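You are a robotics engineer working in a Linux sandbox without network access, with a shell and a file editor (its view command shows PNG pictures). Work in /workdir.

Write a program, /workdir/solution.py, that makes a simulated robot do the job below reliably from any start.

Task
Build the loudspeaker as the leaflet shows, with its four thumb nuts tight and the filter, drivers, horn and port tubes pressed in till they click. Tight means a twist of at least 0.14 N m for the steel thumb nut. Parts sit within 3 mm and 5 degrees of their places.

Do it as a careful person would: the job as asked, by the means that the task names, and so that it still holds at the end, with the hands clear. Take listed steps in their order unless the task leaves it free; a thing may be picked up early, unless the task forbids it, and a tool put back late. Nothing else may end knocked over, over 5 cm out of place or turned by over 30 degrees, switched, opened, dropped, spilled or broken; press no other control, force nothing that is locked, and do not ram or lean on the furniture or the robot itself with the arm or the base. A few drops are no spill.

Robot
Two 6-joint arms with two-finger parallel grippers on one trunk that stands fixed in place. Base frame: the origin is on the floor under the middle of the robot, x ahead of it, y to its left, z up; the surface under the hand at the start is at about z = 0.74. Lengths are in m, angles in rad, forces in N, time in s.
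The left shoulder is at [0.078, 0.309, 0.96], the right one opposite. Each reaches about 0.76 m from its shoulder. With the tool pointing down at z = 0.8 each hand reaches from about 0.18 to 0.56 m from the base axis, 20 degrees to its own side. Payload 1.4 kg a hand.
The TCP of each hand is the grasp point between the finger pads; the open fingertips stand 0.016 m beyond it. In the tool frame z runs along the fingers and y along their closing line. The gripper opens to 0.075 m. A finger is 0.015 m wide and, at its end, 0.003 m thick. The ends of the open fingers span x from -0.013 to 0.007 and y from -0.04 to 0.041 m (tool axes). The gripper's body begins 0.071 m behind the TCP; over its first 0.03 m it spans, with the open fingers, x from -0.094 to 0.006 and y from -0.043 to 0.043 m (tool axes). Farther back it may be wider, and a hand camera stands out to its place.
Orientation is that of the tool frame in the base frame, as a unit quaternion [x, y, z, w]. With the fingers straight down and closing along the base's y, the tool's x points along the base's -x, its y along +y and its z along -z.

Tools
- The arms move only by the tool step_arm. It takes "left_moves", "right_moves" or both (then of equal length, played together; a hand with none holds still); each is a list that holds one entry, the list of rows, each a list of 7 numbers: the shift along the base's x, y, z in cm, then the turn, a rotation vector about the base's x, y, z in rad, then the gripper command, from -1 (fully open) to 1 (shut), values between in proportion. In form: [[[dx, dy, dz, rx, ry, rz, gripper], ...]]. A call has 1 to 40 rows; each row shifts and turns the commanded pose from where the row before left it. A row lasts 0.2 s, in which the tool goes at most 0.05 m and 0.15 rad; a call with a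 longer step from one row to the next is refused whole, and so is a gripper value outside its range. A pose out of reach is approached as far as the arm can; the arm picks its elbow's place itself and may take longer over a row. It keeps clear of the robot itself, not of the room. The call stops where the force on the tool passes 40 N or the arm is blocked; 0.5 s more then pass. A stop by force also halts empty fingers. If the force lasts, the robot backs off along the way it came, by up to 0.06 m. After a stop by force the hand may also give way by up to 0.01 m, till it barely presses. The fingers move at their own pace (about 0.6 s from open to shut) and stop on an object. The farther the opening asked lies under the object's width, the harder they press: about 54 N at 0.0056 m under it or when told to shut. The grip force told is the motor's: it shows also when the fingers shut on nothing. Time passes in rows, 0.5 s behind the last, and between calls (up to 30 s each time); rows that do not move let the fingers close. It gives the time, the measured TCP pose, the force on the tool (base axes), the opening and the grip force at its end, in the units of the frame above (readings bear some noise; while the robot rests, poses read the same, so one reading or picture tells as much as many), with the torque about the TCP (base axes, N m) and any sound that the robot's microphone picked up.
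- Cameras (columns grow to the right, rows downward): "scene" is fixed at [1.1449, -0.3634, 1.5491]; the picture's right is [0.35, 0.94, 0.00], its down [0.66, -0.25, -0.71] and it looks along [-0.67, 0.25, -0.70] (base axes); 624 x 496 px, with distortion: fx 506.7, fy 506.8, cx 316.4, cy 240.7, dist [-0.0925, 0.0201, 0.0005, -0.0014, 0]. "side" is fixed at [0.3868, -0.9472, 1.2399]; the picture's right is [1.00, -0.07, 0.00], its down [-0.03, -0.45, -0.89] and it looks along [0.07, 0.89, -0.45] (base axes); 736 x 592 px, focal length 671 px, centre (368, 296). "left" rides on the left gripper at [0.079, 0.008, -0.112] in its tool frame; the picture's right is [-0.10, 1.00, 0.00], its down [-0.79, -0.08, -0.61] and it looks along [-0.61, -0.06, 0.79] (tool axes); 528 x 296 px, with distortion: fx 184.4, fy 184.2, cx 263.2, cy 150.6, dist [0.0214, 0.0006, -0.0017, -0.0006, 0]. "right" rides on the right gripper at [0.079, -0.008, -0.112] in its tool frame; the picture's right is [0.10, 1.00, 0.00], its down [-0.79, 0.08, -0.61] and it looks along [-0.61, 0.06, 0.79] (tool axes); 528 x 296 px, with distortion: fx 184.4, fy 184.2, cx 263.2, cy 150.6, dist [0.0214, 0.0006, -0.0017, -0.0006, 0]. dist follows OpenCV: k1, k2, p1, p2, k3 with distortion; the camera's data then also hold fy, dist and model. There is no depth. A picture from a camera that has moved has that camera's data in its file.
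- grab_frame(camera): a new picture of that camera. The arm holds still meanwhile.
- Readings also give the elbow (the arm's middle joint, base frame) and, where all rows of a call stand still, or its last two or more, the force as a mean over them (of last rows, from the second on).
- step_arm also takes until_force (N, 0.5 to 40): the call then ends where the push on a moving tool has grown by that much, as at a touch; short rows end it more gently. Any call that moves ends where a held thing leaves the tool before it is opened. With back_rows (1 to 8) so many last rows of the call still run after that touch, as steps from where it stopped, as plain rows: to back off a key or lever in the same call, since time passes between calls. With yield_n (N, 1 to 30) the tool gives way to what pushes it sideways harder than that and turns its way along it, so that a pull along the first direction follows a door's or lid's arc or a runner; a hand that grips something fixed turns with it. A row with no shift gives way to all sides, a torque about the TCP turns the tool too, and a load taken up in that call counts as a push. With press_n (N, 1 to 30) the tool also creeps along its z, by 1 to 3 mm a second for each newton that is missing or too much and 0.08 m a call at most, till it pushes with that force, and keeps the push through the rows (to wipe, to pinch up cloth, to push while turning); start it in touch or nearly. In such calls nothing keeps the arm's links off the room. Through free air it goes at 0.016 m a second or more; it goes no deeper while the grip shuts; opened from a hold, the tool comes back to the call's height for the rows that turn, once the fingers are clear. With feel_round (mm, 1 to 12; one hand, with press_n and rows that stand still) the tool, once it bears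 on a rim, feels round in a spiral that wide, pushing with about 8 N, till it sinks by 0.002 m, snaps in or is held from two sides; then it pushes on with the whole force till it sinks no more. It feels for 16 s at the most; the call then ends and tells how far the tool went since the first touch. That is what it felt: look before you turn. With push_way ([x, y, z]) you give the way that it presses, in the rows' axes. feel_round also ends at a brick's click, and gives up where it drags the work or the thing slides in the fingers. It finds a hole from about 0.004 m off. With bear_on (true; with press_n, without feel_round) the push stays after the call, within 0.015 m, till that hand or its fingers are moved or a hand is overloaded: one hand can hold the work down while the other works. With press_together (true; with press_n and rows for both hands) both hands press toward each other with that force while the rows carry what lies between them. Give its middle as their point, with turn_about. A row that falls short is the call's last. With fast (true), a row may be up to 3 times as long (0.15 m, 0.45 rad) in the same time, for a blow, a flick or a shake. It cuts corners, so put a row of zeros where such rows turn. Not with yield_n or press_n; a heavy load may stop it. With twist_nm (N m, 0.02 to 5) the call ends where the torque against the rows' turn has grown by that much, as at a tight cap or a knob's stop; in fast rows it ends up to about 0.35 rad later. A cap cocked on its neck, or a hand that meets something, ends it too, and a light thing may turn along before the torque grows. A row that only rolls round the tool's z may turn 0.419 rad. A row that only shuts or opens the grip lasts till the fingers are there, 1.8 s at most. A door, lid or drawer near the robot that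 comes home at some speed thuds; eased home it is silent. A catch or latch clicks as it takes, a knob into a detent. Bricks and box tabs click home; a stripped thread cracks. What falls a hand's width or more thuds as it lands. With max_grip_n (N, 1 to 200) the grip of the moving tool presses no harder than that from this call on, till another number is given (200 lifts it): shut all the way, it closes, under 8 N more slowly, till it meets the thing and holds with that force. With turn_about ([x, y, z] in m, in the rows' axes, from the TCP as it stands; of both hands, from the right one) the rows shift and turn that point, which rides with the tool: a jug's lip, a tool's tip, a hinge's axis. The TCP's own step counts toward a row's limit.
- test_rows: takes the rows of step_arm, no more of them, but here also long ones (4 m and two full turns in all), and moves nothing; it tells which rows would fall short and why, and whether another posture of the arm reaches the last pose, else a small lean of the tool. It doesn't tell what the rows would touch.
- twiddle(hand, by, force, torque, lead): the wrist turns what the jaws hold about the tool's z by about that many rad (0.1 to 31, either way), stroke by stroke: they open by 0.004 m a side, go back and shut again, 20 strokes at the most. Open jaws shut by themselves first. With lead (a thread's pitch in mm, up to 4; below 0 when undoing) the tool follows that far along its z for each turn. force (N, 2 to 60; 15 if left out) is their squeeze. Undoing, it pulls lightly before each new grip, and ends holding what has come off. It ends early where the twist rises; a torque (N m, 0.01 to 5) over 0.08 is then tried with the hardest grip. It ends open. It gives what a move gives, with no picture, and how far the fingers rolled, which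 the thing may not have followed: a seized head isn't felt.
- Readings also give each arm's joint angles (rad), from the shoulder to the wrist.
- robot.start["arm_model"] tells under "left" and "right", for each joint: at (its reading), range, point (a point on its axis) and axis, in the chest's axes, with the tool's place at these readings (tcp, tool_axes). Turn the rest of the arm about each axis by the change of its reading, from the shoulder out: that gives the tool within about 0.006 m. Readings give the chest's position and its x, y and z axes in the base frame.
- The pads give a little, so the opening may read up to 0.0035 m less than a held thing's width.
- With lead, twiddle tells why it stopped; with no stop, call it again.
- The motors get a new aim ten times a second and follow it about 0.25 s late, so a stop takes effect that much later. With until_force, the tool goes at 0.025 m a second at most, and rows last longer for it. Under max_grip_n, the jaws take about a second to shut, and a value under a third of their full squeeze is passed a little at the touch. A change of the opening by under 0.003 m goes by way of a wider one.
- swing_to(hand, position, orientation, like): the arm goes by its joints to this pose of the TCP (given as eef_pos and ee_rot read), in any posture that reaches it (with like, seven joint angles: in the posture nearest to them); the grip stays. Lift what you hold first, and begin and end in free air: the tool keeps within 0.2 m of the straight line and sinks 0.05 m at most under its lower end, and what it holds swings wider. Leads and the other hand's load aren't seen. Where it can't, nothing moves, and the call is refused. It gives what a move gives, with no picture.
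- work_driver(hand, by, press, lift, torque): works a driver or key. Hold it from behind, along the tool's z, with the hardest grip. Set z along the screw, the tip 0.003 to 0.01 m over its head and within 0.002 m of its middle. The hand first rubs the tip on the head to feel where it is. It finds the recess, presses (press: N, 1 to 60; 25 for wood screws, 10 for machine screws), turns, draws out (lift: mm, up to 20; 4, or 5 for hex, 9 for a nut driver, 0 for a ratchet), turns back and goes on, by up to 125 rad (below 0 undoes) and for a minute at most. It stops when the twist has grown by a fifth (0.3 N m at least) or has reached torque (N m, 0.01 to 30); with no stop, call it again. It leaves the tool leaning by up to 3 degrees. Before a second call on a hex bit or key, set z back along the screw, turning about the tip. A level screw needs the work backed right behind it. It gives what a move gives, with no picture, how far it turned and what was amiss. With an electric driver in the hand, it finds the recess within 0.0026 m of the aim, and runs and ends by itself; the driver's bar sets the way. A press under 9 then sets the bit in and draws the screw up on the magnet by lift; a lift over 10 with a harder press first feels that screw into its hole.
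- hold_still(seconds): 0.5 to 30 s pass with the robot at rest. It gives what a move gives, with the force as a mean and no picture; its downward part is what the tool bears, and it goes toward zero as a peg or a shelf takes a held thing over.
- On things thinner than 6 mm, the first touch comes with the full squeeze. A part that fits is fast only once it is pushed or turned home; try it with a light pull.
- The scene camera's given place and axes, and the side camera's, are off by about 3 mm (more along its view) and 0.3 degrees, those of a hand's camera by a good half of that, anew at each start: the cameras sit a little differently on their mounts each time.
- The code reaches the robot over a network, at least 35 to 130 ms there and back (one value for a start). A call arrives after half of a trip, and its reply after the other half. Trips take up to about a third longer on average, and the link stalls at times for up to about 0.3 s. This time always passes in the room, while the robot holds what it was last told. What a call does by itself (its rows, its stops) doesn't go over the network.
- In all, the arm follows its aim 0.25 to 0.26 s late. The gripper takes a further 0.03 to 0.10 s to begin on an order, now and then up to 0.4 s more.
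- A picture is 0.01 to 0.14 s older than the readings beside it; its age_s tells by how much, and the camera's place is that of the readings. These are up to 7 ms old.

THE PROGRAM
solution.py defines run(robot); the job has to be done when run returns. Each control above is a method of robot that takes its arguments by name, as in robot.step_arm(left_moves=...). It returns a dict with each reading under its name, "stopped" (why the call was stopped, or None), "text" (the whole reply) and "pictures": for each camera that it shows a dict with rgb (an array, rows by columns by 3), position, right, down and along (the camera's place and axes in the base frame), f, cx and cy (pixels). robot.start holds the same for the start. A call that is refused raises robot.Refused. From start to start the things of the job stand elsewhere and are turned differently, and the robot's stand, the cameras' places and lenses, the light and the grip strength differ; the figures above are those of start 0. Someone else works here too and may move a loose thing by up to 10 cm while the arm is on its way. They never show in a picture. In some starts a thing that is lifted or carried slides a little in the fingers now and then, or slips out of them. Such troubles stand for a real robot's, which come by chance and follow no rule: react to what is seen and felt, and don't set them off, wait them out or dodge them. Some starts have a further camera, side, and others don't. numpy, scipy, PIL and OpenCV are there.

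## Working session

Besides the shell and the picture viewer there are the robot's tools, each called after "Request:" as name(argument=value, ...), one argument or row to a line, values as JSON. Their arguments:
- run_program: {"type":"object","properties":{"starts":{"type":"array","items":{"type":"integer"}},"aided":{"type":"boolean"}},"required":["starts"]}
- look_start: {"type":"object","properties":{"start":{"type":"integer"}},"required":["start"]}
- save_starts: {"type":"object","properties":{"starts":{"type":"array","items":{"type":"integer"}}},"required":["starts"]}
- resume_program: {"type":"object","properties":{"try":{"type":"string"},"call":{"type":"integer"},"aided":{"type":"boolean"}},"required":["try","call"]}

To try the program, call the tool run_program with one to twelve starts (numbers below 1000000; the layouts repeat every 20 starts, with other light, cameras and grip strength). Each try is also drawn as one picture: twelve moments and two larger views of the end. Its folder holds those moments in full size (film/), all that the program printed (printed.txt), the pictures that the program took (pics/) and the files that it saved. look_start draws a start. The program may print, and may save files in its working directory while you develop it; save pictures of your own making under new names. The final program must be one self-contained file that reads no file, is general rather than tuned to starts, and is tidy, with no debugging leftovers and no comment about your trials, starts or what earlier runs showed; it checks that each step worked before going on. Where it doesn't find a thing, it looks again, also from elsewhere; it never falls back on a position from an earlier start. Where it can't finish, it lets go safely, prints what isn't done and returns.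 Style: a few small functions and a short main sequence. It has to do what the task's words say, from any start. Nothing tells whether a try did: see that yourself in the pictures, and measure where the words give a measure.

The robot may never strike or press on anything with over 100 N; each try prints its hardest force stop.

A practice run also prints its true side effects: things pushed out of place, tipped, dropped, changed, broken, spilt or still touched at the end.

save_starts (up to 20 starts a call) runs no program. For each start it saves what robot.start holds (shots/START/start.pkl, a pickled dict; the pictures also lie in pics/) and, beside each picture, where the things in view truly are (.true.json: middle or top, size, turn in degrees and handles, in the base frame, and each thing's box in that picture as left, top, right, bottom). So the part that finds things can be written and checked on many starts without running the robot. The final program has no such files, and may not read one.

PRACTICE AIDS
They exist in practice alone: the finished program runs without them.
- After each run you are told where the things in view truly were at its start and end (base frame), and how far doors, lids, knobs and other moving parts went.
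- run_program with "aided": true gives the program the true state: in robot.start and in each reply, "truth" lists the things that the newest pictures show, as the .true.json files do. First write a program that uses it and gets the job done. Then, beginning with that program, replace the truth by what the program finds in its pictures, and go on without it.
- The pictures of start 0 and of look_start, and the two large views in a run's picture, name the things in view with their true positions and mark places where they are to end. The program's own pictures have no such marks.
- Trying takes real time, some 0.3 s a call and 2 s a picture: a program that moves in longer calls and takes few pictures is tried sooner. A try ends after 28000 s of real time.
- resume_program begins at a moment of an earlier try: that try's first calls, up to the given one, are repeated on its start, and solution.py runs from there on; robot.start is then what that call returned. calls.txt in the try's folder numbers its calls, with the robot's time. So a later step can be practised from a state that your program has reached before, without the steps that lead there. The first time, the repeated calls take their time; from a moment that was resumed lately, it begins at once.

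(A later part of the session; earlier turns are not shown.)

```bash
cd /workdir && cat src/c_vision.py
```

```text
# ---------------------------------------------------------------- matching shapes to pictures

CELL = 0.0025   # of the grid on which things are sought


class View:
    """A picture with its lens and the camera's pose."""

    def __init__(self, picture):
        self.image = picture['rgb'].astype(np.float32)
        self.focal = np.array([picture['f'], picture.get('fy', picture['f'])])
        self.centre = np.array([picture['cx'], picture['cy']]) - 0.4
        self.dist = np.array(picture.get('dist', np.zeros(5)), float)
        axes = np.array([picture['right'], picture['down'], picture['along']]).T
        self.pose = frame(picture['position'], Rotation.from_matrix(axes).as_matrix())
        self.clear = np.zeros(self.image.shape[:2], np.uint8)
        self.clear[3:-3, 3:-3] = 1
        self.match, self.good = {}, False

    def project(self, points, pose=None):
        local = apply(inverse(self.pose if pose is None else pose), points)
        x, y = ((local[..., i] / np.maximum(local[..., 2], 1e-3)).clip(-2, 2) for i in (0, 1))
        k1, k2, p1, p2, _ = self.dist
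        r = x * x + y * y
        gain = 1 + k1 * r + k2 * r * r
        bent = [x * gain + 2 * p1 * x * y + p2 * (r + 2 * x * x), y * gain + p1 * (r + 2 * y * y) + 2 * p2 * x * y]
        return np.where(local[..., 2:] > 0.01, np.stack(bent, -1) * self.focal + self.centre, -9)

    def index(self, pixels):
        height, width = self.clear.shape
        return (pixels[..., 1] + 0.5).clip(0, height - 1).astype(int), (pixels[..., 0] + 0.5).clip(0, width - 1).astype(int)

    def is_clear(self, pixels):
        return self.clear[self.index(pixels)] > 0

    def cover(self, pixels):
        corners = pixels.round().astype(np.int32)
        cv2.fillPoly(self.clear, [corners], 0)
        cv2.polylines(self.clear, [corners], True, 0, 4)

    def sample(self, pixels):
        return cv2.remap(self.image, pixels.astype(np.float32), None, cv2.INTER_CUBIC, borderMode=cv2.BORDER_REPLICATE)

    @cached_property
    def edges(self):
        """For eight directions, how much each pixel looks like an edge across that way."""
        image = cv2.GaussianBlur(self.image, (0, 0), 0.7)
        gx, gy = (cv2.Sobel(image, cv2.CV_32F, i, 1 - i) / 8 for i in (1, 0))
        level = (image.mean(2) + 40) ** 2
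        xx, xy, yy = ((a * b).sum(2) / level for a, b in ((gx, gx), (gx, gy), (gy, gy)))
        angle, power = np.arctan2(2 * xy, xx - yy) / 2, xx + yy
        power = power / (power + 0.04 ** 2 + cv2.GaussianBlur(power, (0, 0), 2)) * self.clear
        maps = [cv2.GaussianBlur(power * np.cos(angle - np.float32(k * np.pi / 8)) ** 8, (0, 0), 1.4) for k in range(8)]
        return np.array([m - cv2.blur(m, (21, 21)) for m in maps]) * self.clear


class Thing:
    def __init__(self, name, pose, shape=None):
        self.name, self.pose, self.shape = name, pose, shape or SHAPES[name]
        self.fast, self.turns, self.likeness, self.worth = False, 0, 0, 0

    def shift(self, twist):
        self.pose = nudged(self.pose, twist)


class Marks:
    """The marks of some things that a view can see; the others only hide."""

    def __init__(self, view, things, others=()):
        eye = view.pose[:3, 3]
        marks = [t.shape.outline(apply(inverse(t.pose), eye)) for t in things]
        owner = np.repeat(np.arange(len(things)), [len(m) for m in marks])
        points = np.vstack([apply(t.pose, m[:, :3]) for t, m in zip(things, marks)])
        tangents = np.vstack([m[:, 3:6] @ t.pose[:3, :3].T for t, m in zip(things, marks)])
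        pixels = view.project(points)
        seen = np.flatnonzero(view.is_clear(pixels))
        for thing in [*things, *others]:
            seen = seen[~thing.shape.hides(thing.pose, eye, points[seen])]
        marks = np.vstack(marks)[seen]
        self.owner, self.local, self.kind = owner[seen], marks[:, :3], marks[:, 6]
        self.points, self.pixels = points[seen], pixels[seen]
        along = view.project(self.points + tangents[seen]) - self.pixels
        length = np.linalg.norm(along, axis=1) + 1e-9
        self.along = along / length[:, None]
        self.normal = self.along[:, ::-1] * (1, -1)
        self.weight = marks[:, 7] * np.minimum(length / 3, 1)
        self.trust = np.zeros(len(seen))

    def search(self, view, reach):
        """The three strongest edges across each mark: their offsets in pixels and how clear they are."""
        steps = np.arange(-reach - 2.5, reach + 2.51, 0.5)
        across = self.pixels[:, None] + steps[:, None] * self.normal[:, None]
        colour = sum(view.sample(across + k * self.along[:, None]) for k in (-1, 0, 1)) / 3
        grey = colour.mean(2)
        edge = np.linalg.norm(colour[:, 5:-3] - colour[:, 3:-5], axis=2)
        line = (np.minimum(grey[:, 8:], grey[:, :-8]) * 0.2 + (grey[:, 8:] + grey[:, :-8]) * 0.4 - grey[:, 4:-4]).clip(0)
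        strength = np.where(self.kind[:, None] == EDGE, edge, line) / (grey[:, 4:-4] + 40)
        left, mid, right = strength[:, :-2], strength[:, 1:-1], strength[:, 2:]
        peak = mid * ((mid > left) & (mid >= right) & view.is_clear(across[:, 5:-5]))
        offset = steps[5:-5] + (0.25 * (right - left) / np.maximum(2 * mid - left - right, 1e-6)).clip(-1, 1)
        best = np.argsort(-peak, axis=1)[:, :3]
        peak = np.take_along_axis(peak, best, 1)
        return np.take_along_axis(offset, best, 1), peak ** 2 / (peak ** 2 + 0.08 ** 2) * (peak / (peak[:, :1] + 1e-6)) ** 0.5

    def match(self, owner=None):
        """The share of the marks that lie on an edge, and how many there are."""
        weight = self.weight if owner is None else self.weight * (self.owner == owner)
        return float(weight @ self.trust / (weight.sum() + 1e-9)), float(weight.sum())


def fit(view, things, doubt, reaches=(6, 2.5), others=(), prior=None):
    """Moves the camera and the things till their marks lie on the picture's edges.

    doubt is the covariance of their twists about the prior poses. The marks come back with the new one."""
    bodies = [view, *things]
    prior, stiff = prior or [b.pose for b in bodies], np.linalg.inv(doubt)
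    for reach in reaches:
        marks = Marks(view, things, others)
        marks.doubt = doubt
        if not len(marks.owner):
            break
        offsets, clarity = marks.search(view, reach)
        rows = np.arange(len(marks.owner))[:, None]
        for sigma in np.geomspace(reach * 0.6, max(reach * 0.15, 0.45), 6):
            poses = np.array([t.pose for t in things])[marks.owner]
            arms = np.einsum('nij,nj->ni', poses[:, :3, :3], marks.local)
            points = arms + poses[:, :3, 3]
            errors = offsets - ((view.project(points) - marks.pixels) * marks.normal).sum(1)[:, None]
            odds = clarity * np.exp(-0.5 * (errors / sigma) ** 2)
            marks.trust = odds.sum(1) / (odds.sum(1) + 0.1)
            error = (odds * errors).sum(1) / (odds.sum(1) + 1e-9)
            local = apply(inverse(view.pose), points)
            n = marks.normal * view.focal / local[:, 2:]
            pull = np.c_[n, -(n * local[:, :2]).sum(1) / local[:, 2]] @ view.pose[:3, :3].T
            slope = np.zeros((len(points), len(stiff)))
            slope[:, :6] = -np.c_[pull, np.cross(points - view.pose[:3, 3], pull)]
            slope[rows, 6 + 6 * marks.owner[:, None] + np.arange(6)] = np.c_[pull, np.cross(arms, pull)]
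            weight = marks.trust * marks.weight / (sigma + 0.4) ** 2
            info = slope.T * weight @ slope + stiff
            home = np.concatenate([twist_to(b.pose, p) for b, p in zip(bodies, prior)])
            step = np.linalg.solve(info, slope.T @ (weight * error) + stiff @ home)
            for body, twist in zip(bodies, step.reshape(-1, 6)):
                body.pose = nudged(body.pose, twist)
        marks.doubt = np.linalg.inv(info)
    marks.moved = np.concatenate([twist_to(p, b.pose) for b, p in zip(bodies, prior)])
    return marks


def direction(vectors):
    """Which of eight directions, the sign aside."""
    return (np.arctan2(vectors[..., 1], vectors[..., 0]) * 8 / np.pi).round().astype(int) % 8


def best_step(view, marks, pixels_after, ranges):
    """Of a grid of steps in three directions, the one that lays the marks best on the picture's edges."""
    pick = slice(None, None, len(marks.owner) // 300 + 1)
    flow = np.array([(pixels_after(step) - marks.pixels)[pick] for step in np.eye(3) * 0.005], np.float32) / 0.005
    grid = np.stack(np.meshgrid(*ranges), -1).reshape(-1, 3).astype(np.float32)
    pixels = marks.pixels[pick].astype(np.float32) + np.tensordot(grid, flow, 1)
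    return grid[(view.edges[(direction(marks.normal[pick]), *view.index(pixels))] @ marks.weight[pick]).argmax()].astype(float)


def best_aim(view, things, span, pivot):
    """The camera's pose, turned about the pivot by up to span, at which the things' edges match best."""
    def turned(step):
        return frame(pivot) @ frame(rotation=turn(view.pose[:3, :3] @ step)) @ frame(-pivot) @ view.pose

    marks, fine = Marks(view, things), np.arange(-span, span, 0.008)
    return turned(best_step(view, marks, lambda step: view.project(marks.points, turned(step)), (fine, fine, fine[::2])))


def best_stand(view, things):
    """The camera's pose, shifted level by up to 3 cm, at which the things' edges match best."""
    marks, shifts = Marks(view, things), np.arange(-30, 31, 1.5) * MM
    return frame(best_step(view, marks, lambda step: view.project(marks.points - step), (shifts, shifts, [0]))) @ view.pose


def best_place(view, thing, others):
    """The pose close by at which a thing's edges match best."""
    def slid(step):
        return thing.pose @ flat(step[0], step[1], 0, step[2])

    marks, shifts = Marks(view, [thing], others), np.arange(-16, 17) * MM
    return slid(best_step(view, marks, lambda step: view.project(apply(slid(step), marks.local)), (shifts, shifts, np.arange(-6, 7, 2) * DEG)))


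def plane_maps(views, cells):
    """For eight directions, how much each cell of a plane looks like an edge that way in the views."""
    total, count = np.zeros((8, *cells.shape[:2]), np.float32), 0.4
    for view in views:
        pixels = view.project(cells).astype(np.float32)
        dx, dy = np.gradient(pixels, axis=(0, 1))
        weight = view.is_clear(pixels) * np.abs(dx[..., 0] * dy[..., 1] - dx[..., 1] * dy[..., 0]).clip(0, 3)
        for k in range(8):
            along = dx * np.float32(np.cos(k * np.pi / 8)) + dy * np.float32(np.sin(k * np.pi / 8))
            total[k] += weight * view.edges[((direction(along) + 4) % 8, *view.index(pixels))]
        count = count + weight
    return total / count


def candidates(views, shape, folds, ground, half):
    """The poses on a rectangle of ground, the best first, at which the views show the outline of a shape's top."""
    top = shape.marks[(shape.marks[:, 2] > shape.marks[:, 2].max() - 0.005) & (shape.marks[:, 5] == 0)]
    top = top[::len(top) // 90 + 1]
    height, radius = top[:, 2].mean(), np.linalg.norm(top[:, :2], axis=1).max()
    border, (rows, columns) = int(radius / CELL) + 2, (2 * np.array(half) / CELL).astype(int)
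    i, j = np.mgrid[-border:rows + border, -border:columns + border]
    maps = plane_maps(views, apply(ground, np.dstack([(i - rows / 2) * CELL, (j - columns / 2) * CELL, 0 * i + height])))
    best, best_yaw = np.zeros((rows, columns), np.float32), np.zeros((rows, columns))
    for yaw in np.arange(-np.pi / folds, np.pi / folds, 1.5 * CELL / radius):
        spin, score = turn((0, 0, yaw)).T, np.zeros_like(best)
        for (i, j, _), way in zip((top[:, :3] @ spin / CELL).round().astype(int) + border, direction(top[:, 3:6] @ spin)):
            score += maps[way, i:i + rows, j:j + columns]
        best_yaw[score > best] = yaw
        best = np.maximum(best, score)
    peaks = np.argwhere((best == cv2.dilate(best, np.ones((7, 7)))) & (best > 0))
    return [(best[i, j] / len(top), ground @ flat((i - rows / 2) * CELL, (j - columns / 2) * CELL, 0, best_yaw[i, j]))
            for i, j in sorted(peaks, key=lambda cell: -best[tuple(cell)])]


def likeness(views, thing, others):
    """Slides a thing over its ground till it fits the views that show it best; how well it then matches them."""
    doubt = np.diag(np.r_[spread(0.7, 0.7, 0.15, 0.15), spread(3, 0.05, 0.02, 3)] ** 2)
    views = sorted(views, key=lambda view: Marks(view, [thing], others).weight.sum())[-3:]
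    matches, weights = np.array([fit(copy(view), [thing], doubt, (3.5, 2), others).match() for view in views]).T
    return matches @ weights / (weights.sum() + 5)


class Belief:
    """The joint covariance of the arms' errors and the things' poses; a Kalman filter."""

    def __init__(self):
        self.cov, self.slots = np.zeros((0, 0)), {}

    def reset(self, member, deviations):
        if member not in self.slots:
            self.slots[member] = len(self.cov) + np.arange(len(deviations))
            self.cov = block_diag(self.cov, np.diag(deviations))
        self.fade(self.slots[member], 0, deviations)

    def fade(self, slots, keep, deviations):
        self.cov[slots] *= keep
        self.cov[:, slots] *= keep
        self.cov[slots, slots] += deviations ** 2

    def loosen(self, member, deviations):
        self.fade(self.slots[member], 1, deviations)

    def link(self, arm, camera_link, things):
        """How the twists of a camera and of some things follow from the whole state."""
        link = np.zeros((6 + 6 * len(things), len(self.cov)))
        link[:6, self.slots[arm]] = camera_link
        for i, thing in enumerate(things, 1):
            if thing in self.slots:
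                link[6 * i + np.arange(6), self.slots[thing]] = 1
        return link

    def learn(self, cov, link, doubt, marks):
        gain = np.linalg.solve(doubt, link @ cov).T
        cov = cov - gain @ (doubt - marks.doubt) @ gain.T
        self.cov = (cov + cov.T) / 2
        step = gain @ marks.moved
        for member, slots in self.slots.items():
            member.shift(step[slots])
```

```bash
cd /workdir && cat src/d_arm.py src/e_bench.py
```

```text
# ---------------------------------------------------------------- the arms

JOINTS = [0, 1, 3, 4, 5, 6]
LASH = np.array([1.5, 0.7, 0, 0.5, 1.5, 0.5]) * 0.001   # how far each link trails its motor
PLAY = np.array([3, 6.5, 2, 3.5, 4, 4]) * 0.001 + LASH  # how far it trails the command
WANDER = np.array([2, 2, 2, 3, 3, 3]) * 0.001         # backlash that changes from posture to posture
STIFFNESS = np.array([80, 80, 80, 10, 10, 10.0])      # N m per rad
ZERO, DRIFT, SAG, MOUNT, FOOT = slice(0, 6), slice(6, 12), slice(12, 16), slice(16, 22), slice(22, 28)
OPEN, CLEAR = 0.075, 0.86                            # the widest opening; the height above all that stands about
DOWN = np.diag([-1.0, 1, -1])
WRIST, LONGEST = (-0.044, 0, -0.24), 0.55            # the wrist in the tool's frame, and how far it can get from the foot
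BENT, CRUISE = 0.45, 0.65                            # the least bend of the elbow at work and on the way
TIP = np.array([0.0045, 0, 0.0155])                  # between the lowest corners of the pads


def grip_pose(tip, yaw, lean, roll=0.0):
    """The tool's pose with its tip there, leaning toward the direction yaw and rolled to the right of it."""
    rotation = turn((0, 0, yaw)) @ turn((-roll, 0, 0)) @ turn((0, -lean, 0)) @ DOWN
    return frame(np.array(tip) - rotation @ TIP, rotation)


class Arm:
    """One arm, moved by true poses: its readings are corrected by the errors that its camera has shown."""

    def __init__(self, robot, side, belief):
        self.robot, self.side, self.belief, self.outward = robot, side, belief, 1 if side == 'left' else -1
        model, chest = robot.start['arm_model'][side], np.array(robot.start['chest position'])
        self.at, self.limits = np.array(model['at'])[JOINTS], np.array(model['range'])[JOINTS]
        self.pivots, axes = np.array(model['point'])[JOINTS] + chest, np.array(model['axis'])[JOINTS]
        self.axes = axes / np.linalg.norm(axes, axis=1, keepdims=True)
        self.rest = frame(chest + model['tcp'], Rotation.from_matrix(np.array(model['tool_axes']).T).as_matrix())
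        self.errors = np.zeros(28)
        self.errors[SAG] = 0.03, 0.01, 0.043, 0.082
        belief.reset(self, np.r_[0.02, 0.02, 0.02, 0.03, 0.04, 0.05, WANDER, [0.015] * 4, spread(2, 2, 0.25, 0.25), spread(5, 3, 0.8, 0.1)])
        self.joints, self.slack, self.strain, self.opening, self.held = self.at, np.zeros(6), np.zeros(6), OPEN, None
        self.hold, self.grasped, self.usual_match, self.clicked = np.eye(4), np.eye(4), 0.72, False
        self.read(robot.start)
        self.aim = self.joints
        self.mount = inverse(self.chain(self.joints)[0]) @ View(robot.start['pictures'][side]).pose

    def shift(self, step):
        self.errors += step

    def chain(self, joints):
        """The tool's pose and the joints' pivots and axes."""
        pose, pivots, axes = np.eye(4), [], []
        for pivot, axis, angle in zip(self.pivots, self.axes, joints - self.at):
            pivots.append(apply(pose, pivot))
            axes.append(pose[:3, :3] @ axis)
            rotation = turn(axis * angle)
            pose = pose @ frame(pivot - rotation @ pivot, rotation)
        return pose @ self.rest, np.array(pivots), np.array(axes)

    def jacobian(self, joints, point=(0, 0, 0)):
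        pose, pivots, axes = self.chain(joints)
        return pose, np.vstack([np.cross(axes, apply(pose, point) - pivots).T, axes.T])

    def leverage(self, joints):
        """The lever that the hand's weight has on the joints that sag."""
        return -self.jacobian(joints, (-0.04, 0, -0.13))[1][2, 1:5]

    def bend(self, joints):
        return self.errors[ZERO] + self.errors[DRIFT] + np.r_[0, self.errors[SAG] * self.leverage(joints), 0]

    @property
    def foot(self):
        return nudged(frame(self.pivots[0]), self.errors[FOOT]) @ frame(-self.pivots[0])

    def pose_at(self, joints):
        return self.foot @ self.chain(joints + self.bend(joints))[0]

    @property
    def pose(self):
        return self.pose_at(self.joints)

    @property
    def camera(self):
        """The camera's pose in the tool's frame."""
        return nudged(self.mount, self.errors[MOUNT])

    def approach(self, pose, seed=None, elbow=BENT):
        """The joint readings for a true pose, drawn in till the elbow stays bent; and how far it was drawn in."""
        goal = inverse(self.foot) @ pose
        joints = np.array([self.bearing(pose[:3, 3]), 0.8, 1, 1, 1.57, 0]) if seed is None else seed + self.bend(seed)
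        for _ in range(20):
            now, jacobian = self.jacobian(joints)
            error, short = twist_to(now, goal), 0
            step = least_squares(jacobian, error)
            if joints[2] + step[2] < elbow:
                error -= jacobian[:, 2] * (elbow - joints[2])
                jacobian[:, 2] = np.cos(joints[0]), np.sin(joints[0]), 0, 0, 0, 0
                step = least_squares(jacobian, error)
                short, step[2] = step[2], elbow - joints[2]
            joints = joints + step * 0.4 / max(np.abs(step).max(), 0.4)
            if np.abs(step).max() < 0.002:
                return joints - self.bend(joints), short
        return joints - self.bend(joints), np.inf

    def solve(self, pose, seed=None):
        """The joint readings at which the tool truly has this pose, or None."""
        if size(apply(pose, WRIST) - self.pivots[0] - (0, 0, 0.04)) > LONGEST:
            return None
        joints, short = self.approach(pose, seed)
        return joints if not short and self.margin(joints) > 0 else None

    def margin(self, joints):
        """How far the joints are from their stops, and the elbow from being too straight."""
        elbow = joints[2] + self.bend(joints)[2]
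        return min((joints - self.limits[:, 0]).min() - 0.03, (self.limits[:, 1] - joints).min() - 0.03, (elbow - BENT + 0.01) / 5)

    def ease(self, poses):
        """The least margin over some poses; below zero if one is out of reach."""
        least, joints = np.inf, None
        for pose in poses:
            joints = self.solve(pose, joints)
            if joints is None:
                return -1
            least = min(least, self.margin(joints))
        return least

    def bearing(self, point):
        way = np.asarray(point)[:2] - self.pivots[0, :2]
        return np.arctan2(way[1], way[0])

    def read(self, reply):
        def reading(name):
            return np.array(reply[f'{self.side}_{name}'])

        joints = reading('joint angles')[JOINTS]
        pose, jacobian = self.jacobian(joints)
        told = frame(reading('eef_pos'), Rotation.from_quat(reading('ee_rot')).as_matrix())
        weight = np.repeat([1 / 0.0004 ** 2, 1 / 0.0013 ** 2], 3)
        joints = joints + np.linalg.solve(jacobian.T * weight @ jacobian + np.eye(6) / 0.0008 ** 2, jacobian.T * weight @ twist_to(pose, told))
        joints = joints - LASH * self.slack / PLAY
        keep = np.exp(-size(joints - self.joints) / 0.5 - 0.03)
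        self.errors[DRIFT] *= keep
        self.belief.fade(self.belief.slots[self][DRIFT], keep, WANDER * np.sqrt(1 - keep ** 2))
        self.joints, self.width, self.force, self.moment = joints, float(reading('gripper_width')), reading('contact_force'), reading('moment')

    def strain_for(self, joints, point, force, torque=(0, 0, 0)):
        """How far beyond its joints the arm is to be commanded to push so at a point of the tool's frame."""
        return self.jacobian(joints + self.bend(joints), point)[1].T @ np.r_[force, torque] / STIFFNESS

    def rows(self, path, strains):
        """Rows for step_arm that lead through these joint angles, allowing for the joints' friction."""
        rows, told = [], self.aim + self.slack + self.strain
        pose = self.chain(told)[0]
        for joints, strain in zip(path, np.broadcast_to(strains, (len(path), 6))):
            self.slack = (self.slack + 4 * (joints + strain - self.aim - self.strain)).clip(-PLAY, PLAY)
            self.aim, self.strain, goal = joints, strain, joints + self.slack + strain
            twist = twist_to(pose, self.chain(goal)[0])
            count = int(max(size(twist[:3]) / 0.046, size(twist[3:]) / 0.14, abs(goal[2] - told[2]) / 0.11)) + 1
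            for told in np.linspace(told, goal, count + 1)[1:]:
                twist, pose = twist_to(pose, self.chain(told)[0]), self.chain(told)[0]
                parts = int(max(size(twist[:3]) / 0.0499, size(twist[3:]) / 0.1499)) + 1
                rows += [[*(twist[:3] * 100 / parts), *(twist[3:] / parts), 1 - 2 * self.opening / OPEN]] * parts
        return [[float(value) for value in row] for row in rows]

    def play(self, path, strains=0, free=True, **options):
        """Runs through joint angles, and tells why it was stopped. In free air, what it falls short by is made up for."""
        rows = self.rows(path, strains)
        for start in range(0, len(rows), 40):
            reply = self.robot.step_arm(**{f'{self.side}_moves': [rows[start:start + 40]]}, **options)
            self.read(reply)
            self.clicked |= any(sound in str(reply.get('heard')) for sound in ('snap', 'click'))
            if reply['stopped'] or 'out of reach' in reply['text']:
                self.aim, self.slack, self.strain = self.joints, np.zeros(6), np.zeros(6)
                return reply['stopped'] or 'out of reach'
        if free:
            miss = size(twist_to(self.pose, self.pose_at(self.aim))[:3])
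            self.aim = self.aim + 0.7 * (self.joints - self.aim) * 0.012 / max(miss, 0.012)

    def path(self, poses, elbows=BENT):
        path = [self.aim]
        for pose, elbow in zip(poses, np.broadcast_to(elbows, len(poses))):
            path.append(self.approach(pose, path[-1], elbow)[0].clip(*self.limits.T))
        return path[1:]

    def follow(self, poses, elbows=BENT, **options):
        """Leads the tool through poses in free air, and lets it come to rest."""
        path = self.path(poses, elbows)
        for _ in range(2):
            stop = self.play(path + path[-1:], **options)
            self.check_grip()
            if not stop:
                return
            path = path[np.argmin([size(joints - self.joints) for joints in path]):]
        raise Trouble(f'the {self.side} arm could not go on: {stop}')

    def move(self, goal, step=0.012, **options):
        """Goes straight to a pose."""
        begin = self.pose_at(self.aim)
        twist = twist_to(begin, self.within_reach(goal))
        count = int(max(size(twist[:3]), size(twist[3:]) / 5) / step) + 1
        self.follow([nudged(begin, twist * i / count) for i in range(1, count + 1)], **options)

    def within_reach(self, pose, elbow=BENT):
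        return self.pose_at(self.approach(pose, None, elbow)[0])

    def stance(self, pose):
        """A pose as bearing, distance, height, and the hand's yaw off that bearing, roll and lean."""
        yaw, roll, lean = Rotation.from_matrix(pose[:3, :3] @ DOWN).as_euler('ZXY')
        tip = apply(pose, TIP)
        bearing = self.bearing(tip)
        return np.array([bearing, size(tip[:2] - self.pivots[0, :2]), tip[2], (yaw - bearing + np.pi) % (2 * np.pi) - np.pi, -roll, -lean])

    def travel(self, goal):
        """Goes up till the hand and its load clear everything, round the arm's foot, and down to a pose."""
        begin = self.pose_at(self.aim)
        height = CLEAR + max(goal[2, 3] - (goal @ self.hold)[2, 3] if self.held else 0, 0.016)

        def upward(pose):
            rises = np.r_[np.arange(0, height - pose[2, 3] - 0.004, 0.016), max(height - pose[2, 3], 0)]
            return [(raised(pose, up), min(BENT + 4 * up, CRUISE)) for up in rises]

        up, down, across = upward(begin), upward(goal)[::-1], []
        first, last = (self.stance(self.within_reach(pose, CRUISE)) for pose, _ in (up[-1], down[0]))
        count = int(np.abs((last - first) / (0.07, 0.04, 0.04, 0.12, 0.1, 0.1)).max()) + 2
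        for bearing, radius, level, yaw, roll, lean in np.linspace(first, last, count)[1:-1]:
            tip = self.pivots[0] * (1, 1, 0) + (radius * np.cos(bearing), radius * np.sin(bearing), level)
            across.append((grip_pose(tip, bearing + yaw, lean, roll), CRUISE))
        self.follow(*zip(*up[1:], *across, *down))

    def settle(self, goal, tolerance=0.0015, tries=2):
        for _ in range(tries):
            if size(twist_to(self.pose, self.within_reach(goal))[:3] / tolerance) > 1:
                self.move(goal)

    def lift(self, height, step=0.012):
        pose = self.pose_at(self.aim)
        self.follow([raised(pose, up) for up in [*np.arange(step, height, step), height]])

    def push(self, poses, forces, point, **options):
        """Leads the tool through poses while a point of its frame pushes down with these forces."""
        path = self.path(poses, BENT - 0.03)
        strains = [self.strain_for(joints, point, (0, 0, -force)) for joints, force in zip(path, np.broadcast_to(forces, len(poses)))]
        return self.play(path, strains, free=False, **options)

    def grip(self, opening, squeeze=200):
        self.opening = opening
        for _ in range(3):
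            if not self.play([self.aim], free=False, max_grip_n=squeeze) and self.width > opening - 0.003:
                return

    @property
    def holds(self):
        """Whether the opening fits the part that the hand has taken. A brace that is still askew seems thicker."""
        return bool(self.held) and -3 < self.width / MM - KINDS[self.held.name].width < (7 if self.held.name == 'brace' else 3)

    def check_grip(self):
        if self.held and not self.holds:
            raise Trouble(f'the {self.held.name} is not in the fingers')

    def finger_outlines(self):
        return [np.array([(x, -self.outward * k * (y + self.width / 2 / MM), z) for x, y, z in points]) for k, points in FINGERS.items()]

    def snap(self):
        """A picture from the hand's camera, with the hand itself masked."""
        view = View(self.robot.grab_frame(camera=self.side)['pictures'][self.side])
        view.pose = self.pose @ self.camera
        for outline in self.finger_outlines():
            inner = outline[0] * (0, 1, 0)
            view.cover(view.project(np.vstack([outline, inner + (7, 0, -70), inner + (-70, 0, -60)]) * MM, self.camera))
            view.cover(view.project(np.vstack([outline[2:], inner + (7, 0, -70), outline[1] * (0, 1, 1) + (7, 0, 0)]) * MM, self.camera))
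        view.clear[203:, 100:430] = 0
        return view

    def camera_link(self):
        """How the camera's twist follows from the arm's errors."""
        pose, jacobian = self.jacobian(self.joints + self.bend(self.joints), self.camera[:3, 3])
        foot = np.eye(6)
        foot[:3, 3:] = np.cross(np.eye(3), apply(pose, self.camera[:3, 3]) - self.pivots[0]).T
        return np.c_[jacobian, jacobian, jacobian[:, 1:5] * self.leverage(self.joints), np.kron(np.eye(2), pose[:3, :3]), foot]

    def find_fingers(self, view):
        """Learns from the fingers' edges how the camera sits on the hand."""
        shape, kept = Shape(2), (view.pose, view.clear)
        for outline in self.finger_outlines():
            shape.path(list(outline))
        view.pose, view.clear = self.camera, np.ones_like(view.clear)
        link = self.belief.link(self, np.eye(28)[MOUNT], [None])
        doubt = link @ self.belief.cov @ link.T + np.diag(np.r_[spread(0.1, 0.1, 0.01, 0.01), spread(0.6, 0.6, 0.15, 0.15)] ** 2)
        marks = fit(view, [Thing('fingers', np.eye(4), shape)], doubt, (7, 4, 2.5))
        if marks.match()[0] > 0.5:
            self.belief.learn(self.belief.cov, link, doubt, marks)
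        view.pose, view.clear = self.pose @ self.camera, kept[1]
# ---------------------------------------------------------------- what lies on the bench

TABLE, TRAY, BATTENS = 0.74, 0.008, 0.024           # the table's height; that of a tray and of the baffle's rest over it
WORKTOP = flat(0.525, -0.06, TABLE), (0.275, 0.56)  # the middle of the table within reach, and half its size
TRAY_HALF = 0.145, 0.092
ROUGH, STANDING, LOOSE = spread(5, 0.2, 0.05, 0.6), spread(2, 0.2, 0.05, 2), spread(2, 1.5, 1.5, 2)
Sight = namedtuple('Sight', 'share count marks camera unsure cov link doubt')


class Bench:
    """The two arms and the things that stand about."""

    def __init__(self, robot):
        self.robot, self.belief, self.things = robot, Belief(), []
        self.arms = self.left, self.right = [Arm(robot, side, self.belief) for side in ('left', 'right')]
        self.cabinet, self.stand = Thing('cabinet', WORKTOP[0], cabinet_shape()), None

    def put(self, thing, deviations):
        if thing not in self.things:
            self.things.append(thing)
        self.belief.reset(thing, deviations)

    def forget(self, thing):
        self.things = [other for other in self.things if other is not thing]

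    def named(self, name):
        return [thing for thing in self.things if thing.name == name]

    def nearest_arm(self, pose):
        return min(self.arms, key=lambda arm: size(pose[:2, 3] - arm.pivots[0, :2]))

    def park(self, arm):
        if size(arm.pose[:2, 3] - (0.3, 0.42 * arm.outward)) > 0.05:
            arm.travel(grip_pose((0.3, 0.42 * arm.outward, 0.92), 0.46 * arm.outward, 0))

    def use(self, arm):
        """Gets the other arm out of this one's way."""
        self.park(self.right if arm is self.left else self.left)

    def room(self, pose, opening, without=None):
        """How much room the hand has to spare at a pose."""
        balls = hand_balls(opening)
        points = apply(pose, balls[:, :3])
        gaps = [t.shape.distance(t.pose, points) for t in self.things if t is not without and size(t.pose[:3, 3] - pose[:3, 3]) < 0.4]
        return (np.min(gaps + [points[:, 2] - TABLE], axis=0) - balls[:, 3]).min()

    def middle_ground(self):
        """What is uppermost between the arms: the baffle while it lies on its tray, then that tray."""
        return next((raised(baffle.pose, 0.009) for baffle in self.named('baffle')), self.stand)

    def grounds(self):
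        """The flat places that a part may stand on, each with half its size."""
        closed = any(shape is SHAPES['baffle'] for shape, _ in self.cabinet.shape.fitted)
        return [WORKTOP, (self.middle_ground(), (0.07, 0.2)), (raised(self.cabinet.pose, 0.087 if closed else 0.012), (0.065, 0.2)),
                *[(raised(thing.pose, TRAY), TRAY_HALF) for thing in self.things if 'tray' in thing.name]]

    def level_at(self, pose):
        return max([TABLE] + [ground[2, 3] for ground, half in self.grounds() if (abs(inverse(ground) @ pose)[:2, 3] < half).all()])

    def resting_places(self, part):
        """Free places that both arms reach."""
        places = [self.middle_ground() @ flat(0, y, 0) for y in (0.08, 0.02, 0.13, -0.04)]
        return [p for p in places if all(size(t.pose[:2, 3] - p[:2, 3]) > 0.07 for t in self.things if t.name in KINDS and t.name != 'baffle' and t is not part)]

    def blockers(self, arm, but=()):
        """What may hide things from the arm's camera."""
        return [t for t in self.things if t not in but] + ([Thing(arm.held.name, arm.pose @ arm.hold)] if arm.held else [])

    def compare(self, arm, view, things, backlash=0):
        """Fits the camera and the things to a picture. If they match poorly, the joints are allowed more backlash."""
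        cov, drift = self.belief.cov.copy(), self.belief.slots[arm][DRIFT]
        cov[drift, drift] += (backlash * WANDER) ** 2
        link, prior = self.belief.link(arm, arm.camera_link(), things), [arm.pose @ arm.camera] + [t.pose for t in things]
        noise = np.r_[spread(0.3, 0.3, 0.06, 0.06), np.tile(spread(0.25, 0.25, 0.08, 0.08), len(things))]
        doubt = link @ cov @ link.T + np.diag(noise ** 2)
        unsure, view.pose = np.sqrt(np.diag(doubt)[3:6].max()), prior[0]
        others, copies = self.blockers(arm, things), [copy(t) for t in things]
        if unsure > 0.01:
            view.pose = best_aim(view, things, min(3 * unsure, 0.13), apply(arm.pose, (0, 0, -0.2)))
            fit(view, copies, doubt, (7, 4), others, prior)
            view.pose = best_stand(view, copies)
        marks = fit(view, copies, doubt, (7, 4, 2.5) if unsure > 0.007 else (5, 2.5), others, prior)
        sight = Sight(*marks.match(), marks, view.pose, unsure, cov, link, doubt)
        if not backlash and sight.share < 0.82 * arm.usual_match and sight.count > 150:
            wider = self.compare(arm, view, things, 3)
            sight = wider if wider.share > sight.share + 0.08 else sight
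        view.pose = sight.camera
        return sight

    def follow_stray(self, arm, view, thing):
        """Seeks a thing close by where it is believed to be; tells whether it is better seen elsewhere."""
        others = self.blockers(arm, [thing])
        here, there = copy(thing), Thing(thing.name, best_place(view, thing, others), thing.shape)
        old, new = (likeness([view], t, others) for t in (here, there))
        if new < max(old + 0.03, 0.7 * arm.usual_match) or size(there.pose[:3, 3] - here.pose[:3, 3]) < 0.0015:
            return False
        thing.pose = there.pose
        self.put(thing, STANDING)
        return True

    def look(self, arm, view=None, focus=None):
        """Takes a picture and corrects the arm's errors and the things' poses by it."""
        view = view or arm.snap()
        seen = np.bincount(Marks(view, self.things).owner, minlength=len(self.things))
        things = [thing for thing, count in zip(self.things, seen) if count > 3]
        if not things:
            return view
        sight = self.compare(arm, view, things)
        doubtful = [t for i, t in enumerate(things) if t.name != 'cabinet' and sight.marks.match(i)[1] > 12
                    and (t is focus or sight.marks.match(i)[0] < 0.6 * arm.usual_match)]
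        if sight.unsure < 0.01 and any([self.follow_stray(arm, view, thing) for thing in doubtful]):
            sight = self.compare(arm, view, things)
        view.match, view.marks = {t: sight.marks.match(i) for i, t in enumerate(things)}, sight.marks
        view.good = sight.share > (0.72 if sight.unsure < 0.02 else 0.85) * arm.usual_match
        if view.good:
            self.belief.learn(sight.cov, sight.link, sight.doubt, sight.marks)
        if view.good and sight.count > 400:
            arm.usual_match += (0.5 if sight.share > arm.usual_match else 0.05) * (sight.share - arm.usual_match)
        view.pose = arm.pose @ arm.camera
        return view

    def sight(self, arm, thing):
        """Looks at a thing, more than once if need be; it has to be where it is believed to be."""
        for _ in range(3):
            view = self.look(arm, focus=thing)
            if view.good and view.match.get(thing, (0, 0))[0] > 0.6 * arm.usual_match:
                return view
            self.belief.loosen(thing, STANDING)
            arm.lift(0.006)
        self.forget(thing)
        raise Trouble(f'the {thing.name} is not where it was')

    def look_at_held(self, arm, view):
        """Finds how the part sits in the fingers. Between the pads it can only slide and swivel."""
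        view_pose, view.pose = view.pose, arm.camera
        others = [Thing(t.name, inverse(arm.pose) @ t.pose, t.shape) for t in self.things]
        swivel = np.r_[np.cross((0, 1, 0), arm.hold[:3, 3] - TIP), 0, 1, 0]
        sag = np.r_[arm.pose[2, :3], 0, 0, 0]
        best = None
        for slide, turned in ((1.2, 1.2), (5, 7)):
            ways = np.vstack([np.diag(spread(0.5, 0.5, 0.5, 0.5)), sag * slide * MM, swivel * turned * DEG, np.eye(6)[0] * slide * MM / 3])
            part = Thing(arm.held.name, arm.hold)
            marks = fit(view, [part], block_diag(np.eye(6) * 1e-10, ways.T @ ways), (slide + 4, 4, 2.5), others, [arm.camera, arm.grasped])
            if best is None or marks.match()[0] > best[0].match()[0] + 0.08:
                best = marks, part.pose, slide
        marks, pose, slide = best
        view.pose, view.held_marks = view_pose, marks
        if marks.match()[0] > 0.65 * arm.usual_match and marks.match()[1] > 10:
            arm.hold = pose
            if slide > 2:
                arm.grasped = pose
        return marks.match()[0]
```

```bash
cd /workdir && cat src/f_plan.py src/g_find.py
```

```text
# ---------------------------------------------------------------- choosing how to hold a part

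@dataclass
class Kind:
    """How a kind of part is gripped and set in; lengths in mm."""
    width: float          # between the pads
    level: float          # of the fingertips above its foot
    folds: int            # how many turns about the upright look alike
    hover: float          # how high over its seat it is lined up
    entry: float          # how high over its seat it first meets something
    spare: float = 7      # between each pad and the part when the hand comes down
    yaws: tuple = (0,)    # the ways that the hand may lean
    across: float = 0     # where the pads' middle lies along the part's x
    shifts: tuple = (3,)  # how far the fingertips may stand back from its middle
    rolls: tuple = (0,)   # how far the hand may be rolled while it takes the part
    drops: tuple = (0,)   # how high over its seat it may be let go where the hand can't get lower
    play: float = 3       # between each pad and the part when it is let go


KINDS = {'filter': Kind(35.5, 11, 2, 75, 5, 8),
         'brace': Kind(5.5, 54, 2, 74, 66, 11, (90,), rolls=(0, 5, 10, 14, 17, 20, 23, 26)),
         'pad': Kind(50.3, 10, 2, 75, 0, yaws=(90,), shifts=(3, 12, 20, 27), drops=(0, 3, 6), play=1.75),
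         'baffle': Kind(60.5, -4, 1, 30, 17, 6.5, (90, -90), -34.7),
         'nut': Kind(21, 3.5, 24, 16, 8),
         'driver': Kind(53.5, 38.5, 24, 44, 36),
         'horn': Kind(49.5, 38.5, 4, 44, 36),
         'port': Kind(31.5, 38, 24, 44, 36)}
LEANS = (12, 18, 6, 23, 0, 27, 31, 34, 37, 40, 43)


def grip_on(kind, yaw, lean, shift, roll=0.0):
    """The tool's pose in the part's frame."""
    tip = flat(kind.across * MM, 0, kind.level * MM, yaw * DEG)
    return tip @ grip_pose((-shift * MM, 0, 0), 0, lean * DEG, roll * DEG)


def fitness(bench, arm, pose, opening, rise, without):
    """From 1 down to 0 or less: how well the arm can come straight down to a pose."""
    ease = arm.ease([pose, raised(pose, rise)]) / 0.05
    return ease if ease <= 0 else min(ease, bench.room(pose, opening, without) / 0.002, 1)


def best_stance(bench, arm, part, place, grip, rolls, spare, rise):
    """The best of the ways to hold a part at that place with that grip: its worth, the part's turn and the hand's roll."""
    kind, best, ways = KINDS[part.name], (0, None, 0), []
    for angle in np.arange(kind.folds) * 2 * np.pi / kind.folds:
        askew = yaw_of(place) + angle + grip[0] * DEG - arm.bearing(place[:3, 3])
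        if np.cos(askew) > -0.5:
            ways += [(0.9 + 0.1 * np.cos(askew) - 0.02 * roll, flat(0, 0, 0, angle), roll * np.sign(np.sin(askew))) for roll in rolls]
    for worth, spin, roll in sorted(ways, key=lambda way: -way[0]):
        if worth > best[0]:
            worth *= fitness(bench, arm, place @ spin @ grip_on(kind, *grip, roll), (kind.width + 2 * spare) * MM, rise, part)
            best = max(best, (worth, spin, roll), key=lambda way: way[0])
    return best


@dataclass
class Plan:
    """How one arm takes a part and sets it down."""
    worth: float
    arm: Arm = None
    facing: np.ndarray = None   # the turn that brings the part's frame round to the hand
    take: np.ndarray = None     # the tool's pose in that frame as the part is taken
    grip: np.ndarray = None     # and while it is carried
    spin: np.ndarray = None     # that frame in the frame of the goal
    spare: float = 0            # between each pad and the part when the hand comes down, in mm


def plan_move(bench, arms, part, source, goal, rise=0.01, drops=(0,), leans=LEANS):
    """How one of these arms can best take the part at the source and set it down at the goal."""
    kind, best = KINDS[part.name], Plan(0.02)
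    spare = kind.play + 1 if size((source - goal)[:2, 3]) < 0.03 and part.name == 'pad' else kind.spare
    grips = [(1 - 0.015 * i - 0.004 * shift - 0.1 * drop, (yaw, lean, shift), drop, arm)
             for i, lean in enumerate(LEANS) if lean in leans for yaw in kind.yaws for shift in kind.shifts for drop in drops for arm in arms]
    for worth, grip, drop, arm in sorted(grips, key=lambda g: -g[0]):
        if worth <= best.worth:
            break
        there, spin, _ = best_stance(bench, arm, part, raised(goal, drop * MM), grip, (0,), kind.play, rise - drop * MM)
        if worth * there > best.worth:
            here, facing, roll = best_stance(bench, arm, part, source, grip, kind.rolls, spare, 0.01)
            if worth * there * here > best.worth:
                best = Plan(worth * there * here, arm, facing, grip_on(kind, *grip, roll), grip_on(kind, *grip), raised(spin, drop * MM), spare)
    return best


def plan_route(bench, part, goal):
    """The next move toward the goal, and the place where the part is to be gripped anew, if it has to."""
    kind, arms, leans = KINDS[part.name], bench.arms, LEANS
    if part.name == 'nut':
        arms = [bench.nearest_arm(goal)]
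        leans = plan_strokes(bench, arms[0], part, goal)[:1]

    def last_move(source):
        return plan_move(bench, arms, part, source, goal, min(kind.hover, kind.entry + 12) * MM, kind.drops, leans)

    plan = last_move(part.pose)
    best = plan.worth, plan, None
    for spot in bench.resting_places(part)[:2]:
        if best[0] < 0.5 and part.name not in ('baffle', 'brace') and size(spot[:2, 3] - part.pose[:2, 3]) > 0.02:
            plan = plan_move(bench, bench.arms, part, part.pose, spot)
            best = max(best, (0.8 * min(plan.worth, last_move(spot).worth), plan, spot), key=lambda way: way[0])
    if best[1].arm is None:
        raise Trouble(f'neither arm can bring the {part.name} to its place')
    return best[1:]


def plan_strokes(bench, arm, nut, seat):
    """The lean, and the angles through which the hand can best turn a nut clockwise on its stud."""
    kind, ways = KINDS['nut'], []
    angles = arm.bearing(seat[:3, 3]) - yaw_of(seat) + np.arange(90, -91, -10) * DEG
    for lean in LEANS[:9]:
        grip, run = grip_on(kind, 0, lean, kind.shifts[0]), []
        for angle in angles:
            good = fitness(bench, arm, seat @ flat(0, 0, 0, angle) @ grip, (kind.width + 12) * MM, 0.008, nut) > 0.7
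            run = run + [angle] if good else []
            if len(run) > 3:
                ways.append((len(run) - 0.2 * abs(lean - 12), lean, run))
    if not ways:
        raise Trouble('there is no room to turn the nut')
    return max(ways, key=lambda way: way[0])[1:]
# ---------------------------------------------------------------- finding things

STOCK = {'left': {'driver': 4, 'horn': 1, 'port': 2}, 'right': {'pad': 2, 'filter': 1, 'brace': 2, 'nut': 4}}
# Where each hand looks from: x, how far to its side of the cabinet, z, and its outward yaw and lean in degrees.
LOOKOUTS = [(0.38, 0.15, 0.96, -20, 22), (0.42, 0.33, 0.95, -5, 28), (0.48, 0.4, 0.92, -15, 30),
            (0.53, 0.33, 0.95, 0, 24), (0.5, 0.25, 0.92, 20, 28), (0.4, 0.33, 0.89, 0, 8)]


def seek(views, model, ground, half, known, count=1):
    """Where on a rectangle of ground the views best show things like the model, clear of those already known."""
    def apart(pose, things):
        return all(t.shape.distance(t.pose, [apply(pose, (0, 0, 0.006))])[0] > 0.004 for t in things)

    folds = KINDS[model.name].folds if model.name in KINDS else 2
    likely, found = [], []
    for score, pose in islice((c for c in candidates(views, model.shape, folds, ground, half) if apart(c[1], known)), count + 5):
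        thing = Thing(model.name, pose, model.shape)
        thing.likeness = likeness(views, thing, known)
        thing.worth = thing.likeness * score ** 0.3
        likely.append(thing)
    for thing in sorted(likely, key=lambda t: -t.worth):
        if thing.likeness > 0.5 and apart(thing.pose, found):
            found.append(thing)
    return found[:count]


def find_cabinet(bench):
    """Finds the cabinet with the fixed camera. The arms fold in, one by one, if they hide it."""
    camera, found = bench.robot.start['pictures']['scene']['position'], []
    for arm in [None, *sorted(bench.arms, key=lambda arm: size(arm.pivots[0] - camera))]:
        if arm:
            bench.use(arm)
            arm.travel(flat(*arm.pivots[0, :2], 0, -arm.outward * np.pi / 3) @ grip_pose((0.24, 0, 0.98), 0, 0))
        view = View(bench.robot.grab_frame(camera='scene')['pictures']['scene'])
        found += seek([view], bench.cabinet, *WORKTOP, [])
        if any(thing.likeness > 0.72 for thing in found):
            break
    if not found:
        raise Trouble('the cabinet is not in sight')
    bench.cabinet.pose = max(found, key=lambda thing: thing.worth).pose
    bench.put(bench.cabinet, ROUGH)


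def lookouts(bench, aside=0.0):
    middle = bench.cabinet.pose[1, 3]
    return [(arm, grip_pose((x - abs(aside), middle + arm.outward * (y + aside), z), arm.outward * yaw * DEG, lean * DEG))
            for arm in bench.arms for x, y, z, yaw, lean in LOOKOUTS]


def look_from(bench, arm, pose):
    bench.use(arm)
    arm.travel(pose)
    view = arm.snap()
    arm.find_fingers(view)
    bench.look(arm, view)
    view.from_cabinet = inverse(bench.cabinet.pose) @ view.pose
    return view


def note(bench, views, name, count, ground, half, deviations):
    """Adds the things of one kind that are still missing, as far as the views show them."""
    missing = count - len(bench.named(name))
    for thing in seek(views, Thing(name, ground), ground, half, bench.things, missing) if missing else []:
        bench.put(thing, deviations)
    return len(bench.named(name)) == count


def take_stock(bench, views):
    """Finds the baffle, the trays to both sides of the cabinet and the parts on them; tells whether that is all."""
    found = [note(bench, views, 'baffle', 1, raised(WORKTOP[0], BATTENS), WORKTOP[1], ROUGH)]
    for arm in bench.arms:
        beside = flat(WORKTOP[0][0, 3], bench.cabinet.pose[1, 3] + arm.outward * 0.35, TABLE)
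        found.append(note(bench, views, f'{arm.side} tray', 1, beside, (0.15, 0.12), ROUGH))
        for tray in bench.named(f'{arm.side} tray'):
            found += [note(bench, views, name, count, raised(tray.pose, TRAY), TRAY_HALF, STANDING) for name, count in STOCK[arm.side].items()]
    return all(found)


def survey(bench):
    """Finds all that is needed, from other places if something is missing."""
    find_cabinet(bench)
    views = []
    for aside in (0, 0.03, -0.03):
        views += [view for view in (look_from(bench, *spot) for spot in lookouts(bench, aside)) if view.good]
        for view in views:
            view.pose = bench.cabinet.pose @ view.from_cabinet
        if views and take_stock(bench, views):
            break
    if not bench.named('baffle'):
        raise Trouble('the baffle is not in sight')
    bench.stand = raised(bench.named('baffle')[0].pose, TRAY - BATTENS)


def best_guess(bench, views, thing, seat):
    """Where the views best show a lost thing: on whatever it can stand on, or on its way into its seat."""
    guesses = []
    if thing is bench.cabinet:
        guesses += seek(views, thing, *WORKTOP, [])
    elif thing.name == 'baffle':
        guesses += seek(views, thing, raised(WORKTOP[0], BATTENS), WORKTOP[1], bench.things)
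    else:
        guesses += [guess for ground, half in bench.grounds() for guess in seek(views, thing, ground, half, bench.things)
                    if abs(bench.level_at(guess.pose) - guess.pose[2, 3]) < 0.003]
    for height in np.arange(0.001, KINDS[thing.name].entry * MM + 0.002, 0.003) if thing.name in KINDS else []:
        guesses.append(Thing(thing.name, raised(bench.cabinet.pose @ seat, height)))
        guesses[-1].likeness = likeness(views, guesses[-1], bench.things)
    return max(guesses, key=lambda guess: guess.likeness, default=None)


def find_again(bench, thing, seat):
    """Looks for a lost thing, first around the place where it was last, then from all the lookouts."""
    last, arm = thing.pose, bench.nearest_arm(thing.pose)
    bench.forget(thing)
    around = [(arm, flat(*last[:2, 3], 0, arm.bearing(last[:3, 3]) + yaw) @ grip_pose((-0.04, 0, 0.91), 0, 0.4)) for yaw in (0.5, -0.5)]
    views, guesses = [], []
    for spot in around + sorted(lookouts(bench), key=lambda spot: size(spot[1][:3, 3] - last[:3, 3])):
        views.append(look_from(bench, *spot))
        guess = best_guess(bench, views[-4:], thing, seat) if len(views) > 1 else None
        guesses += [guess] if guess else []
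        best = max(guesses, key=lambda guess: guess.likeness, default=None)
        if best and best.likeness > 0.7 - 0.01 * len(views):
            thing.pose = best.pose
            bench.put(thing, spread(3, 1, 0.3, 3))
            return
    raise Trouble(f'the {thing.name} is not in sight, or it has fallen over')
```

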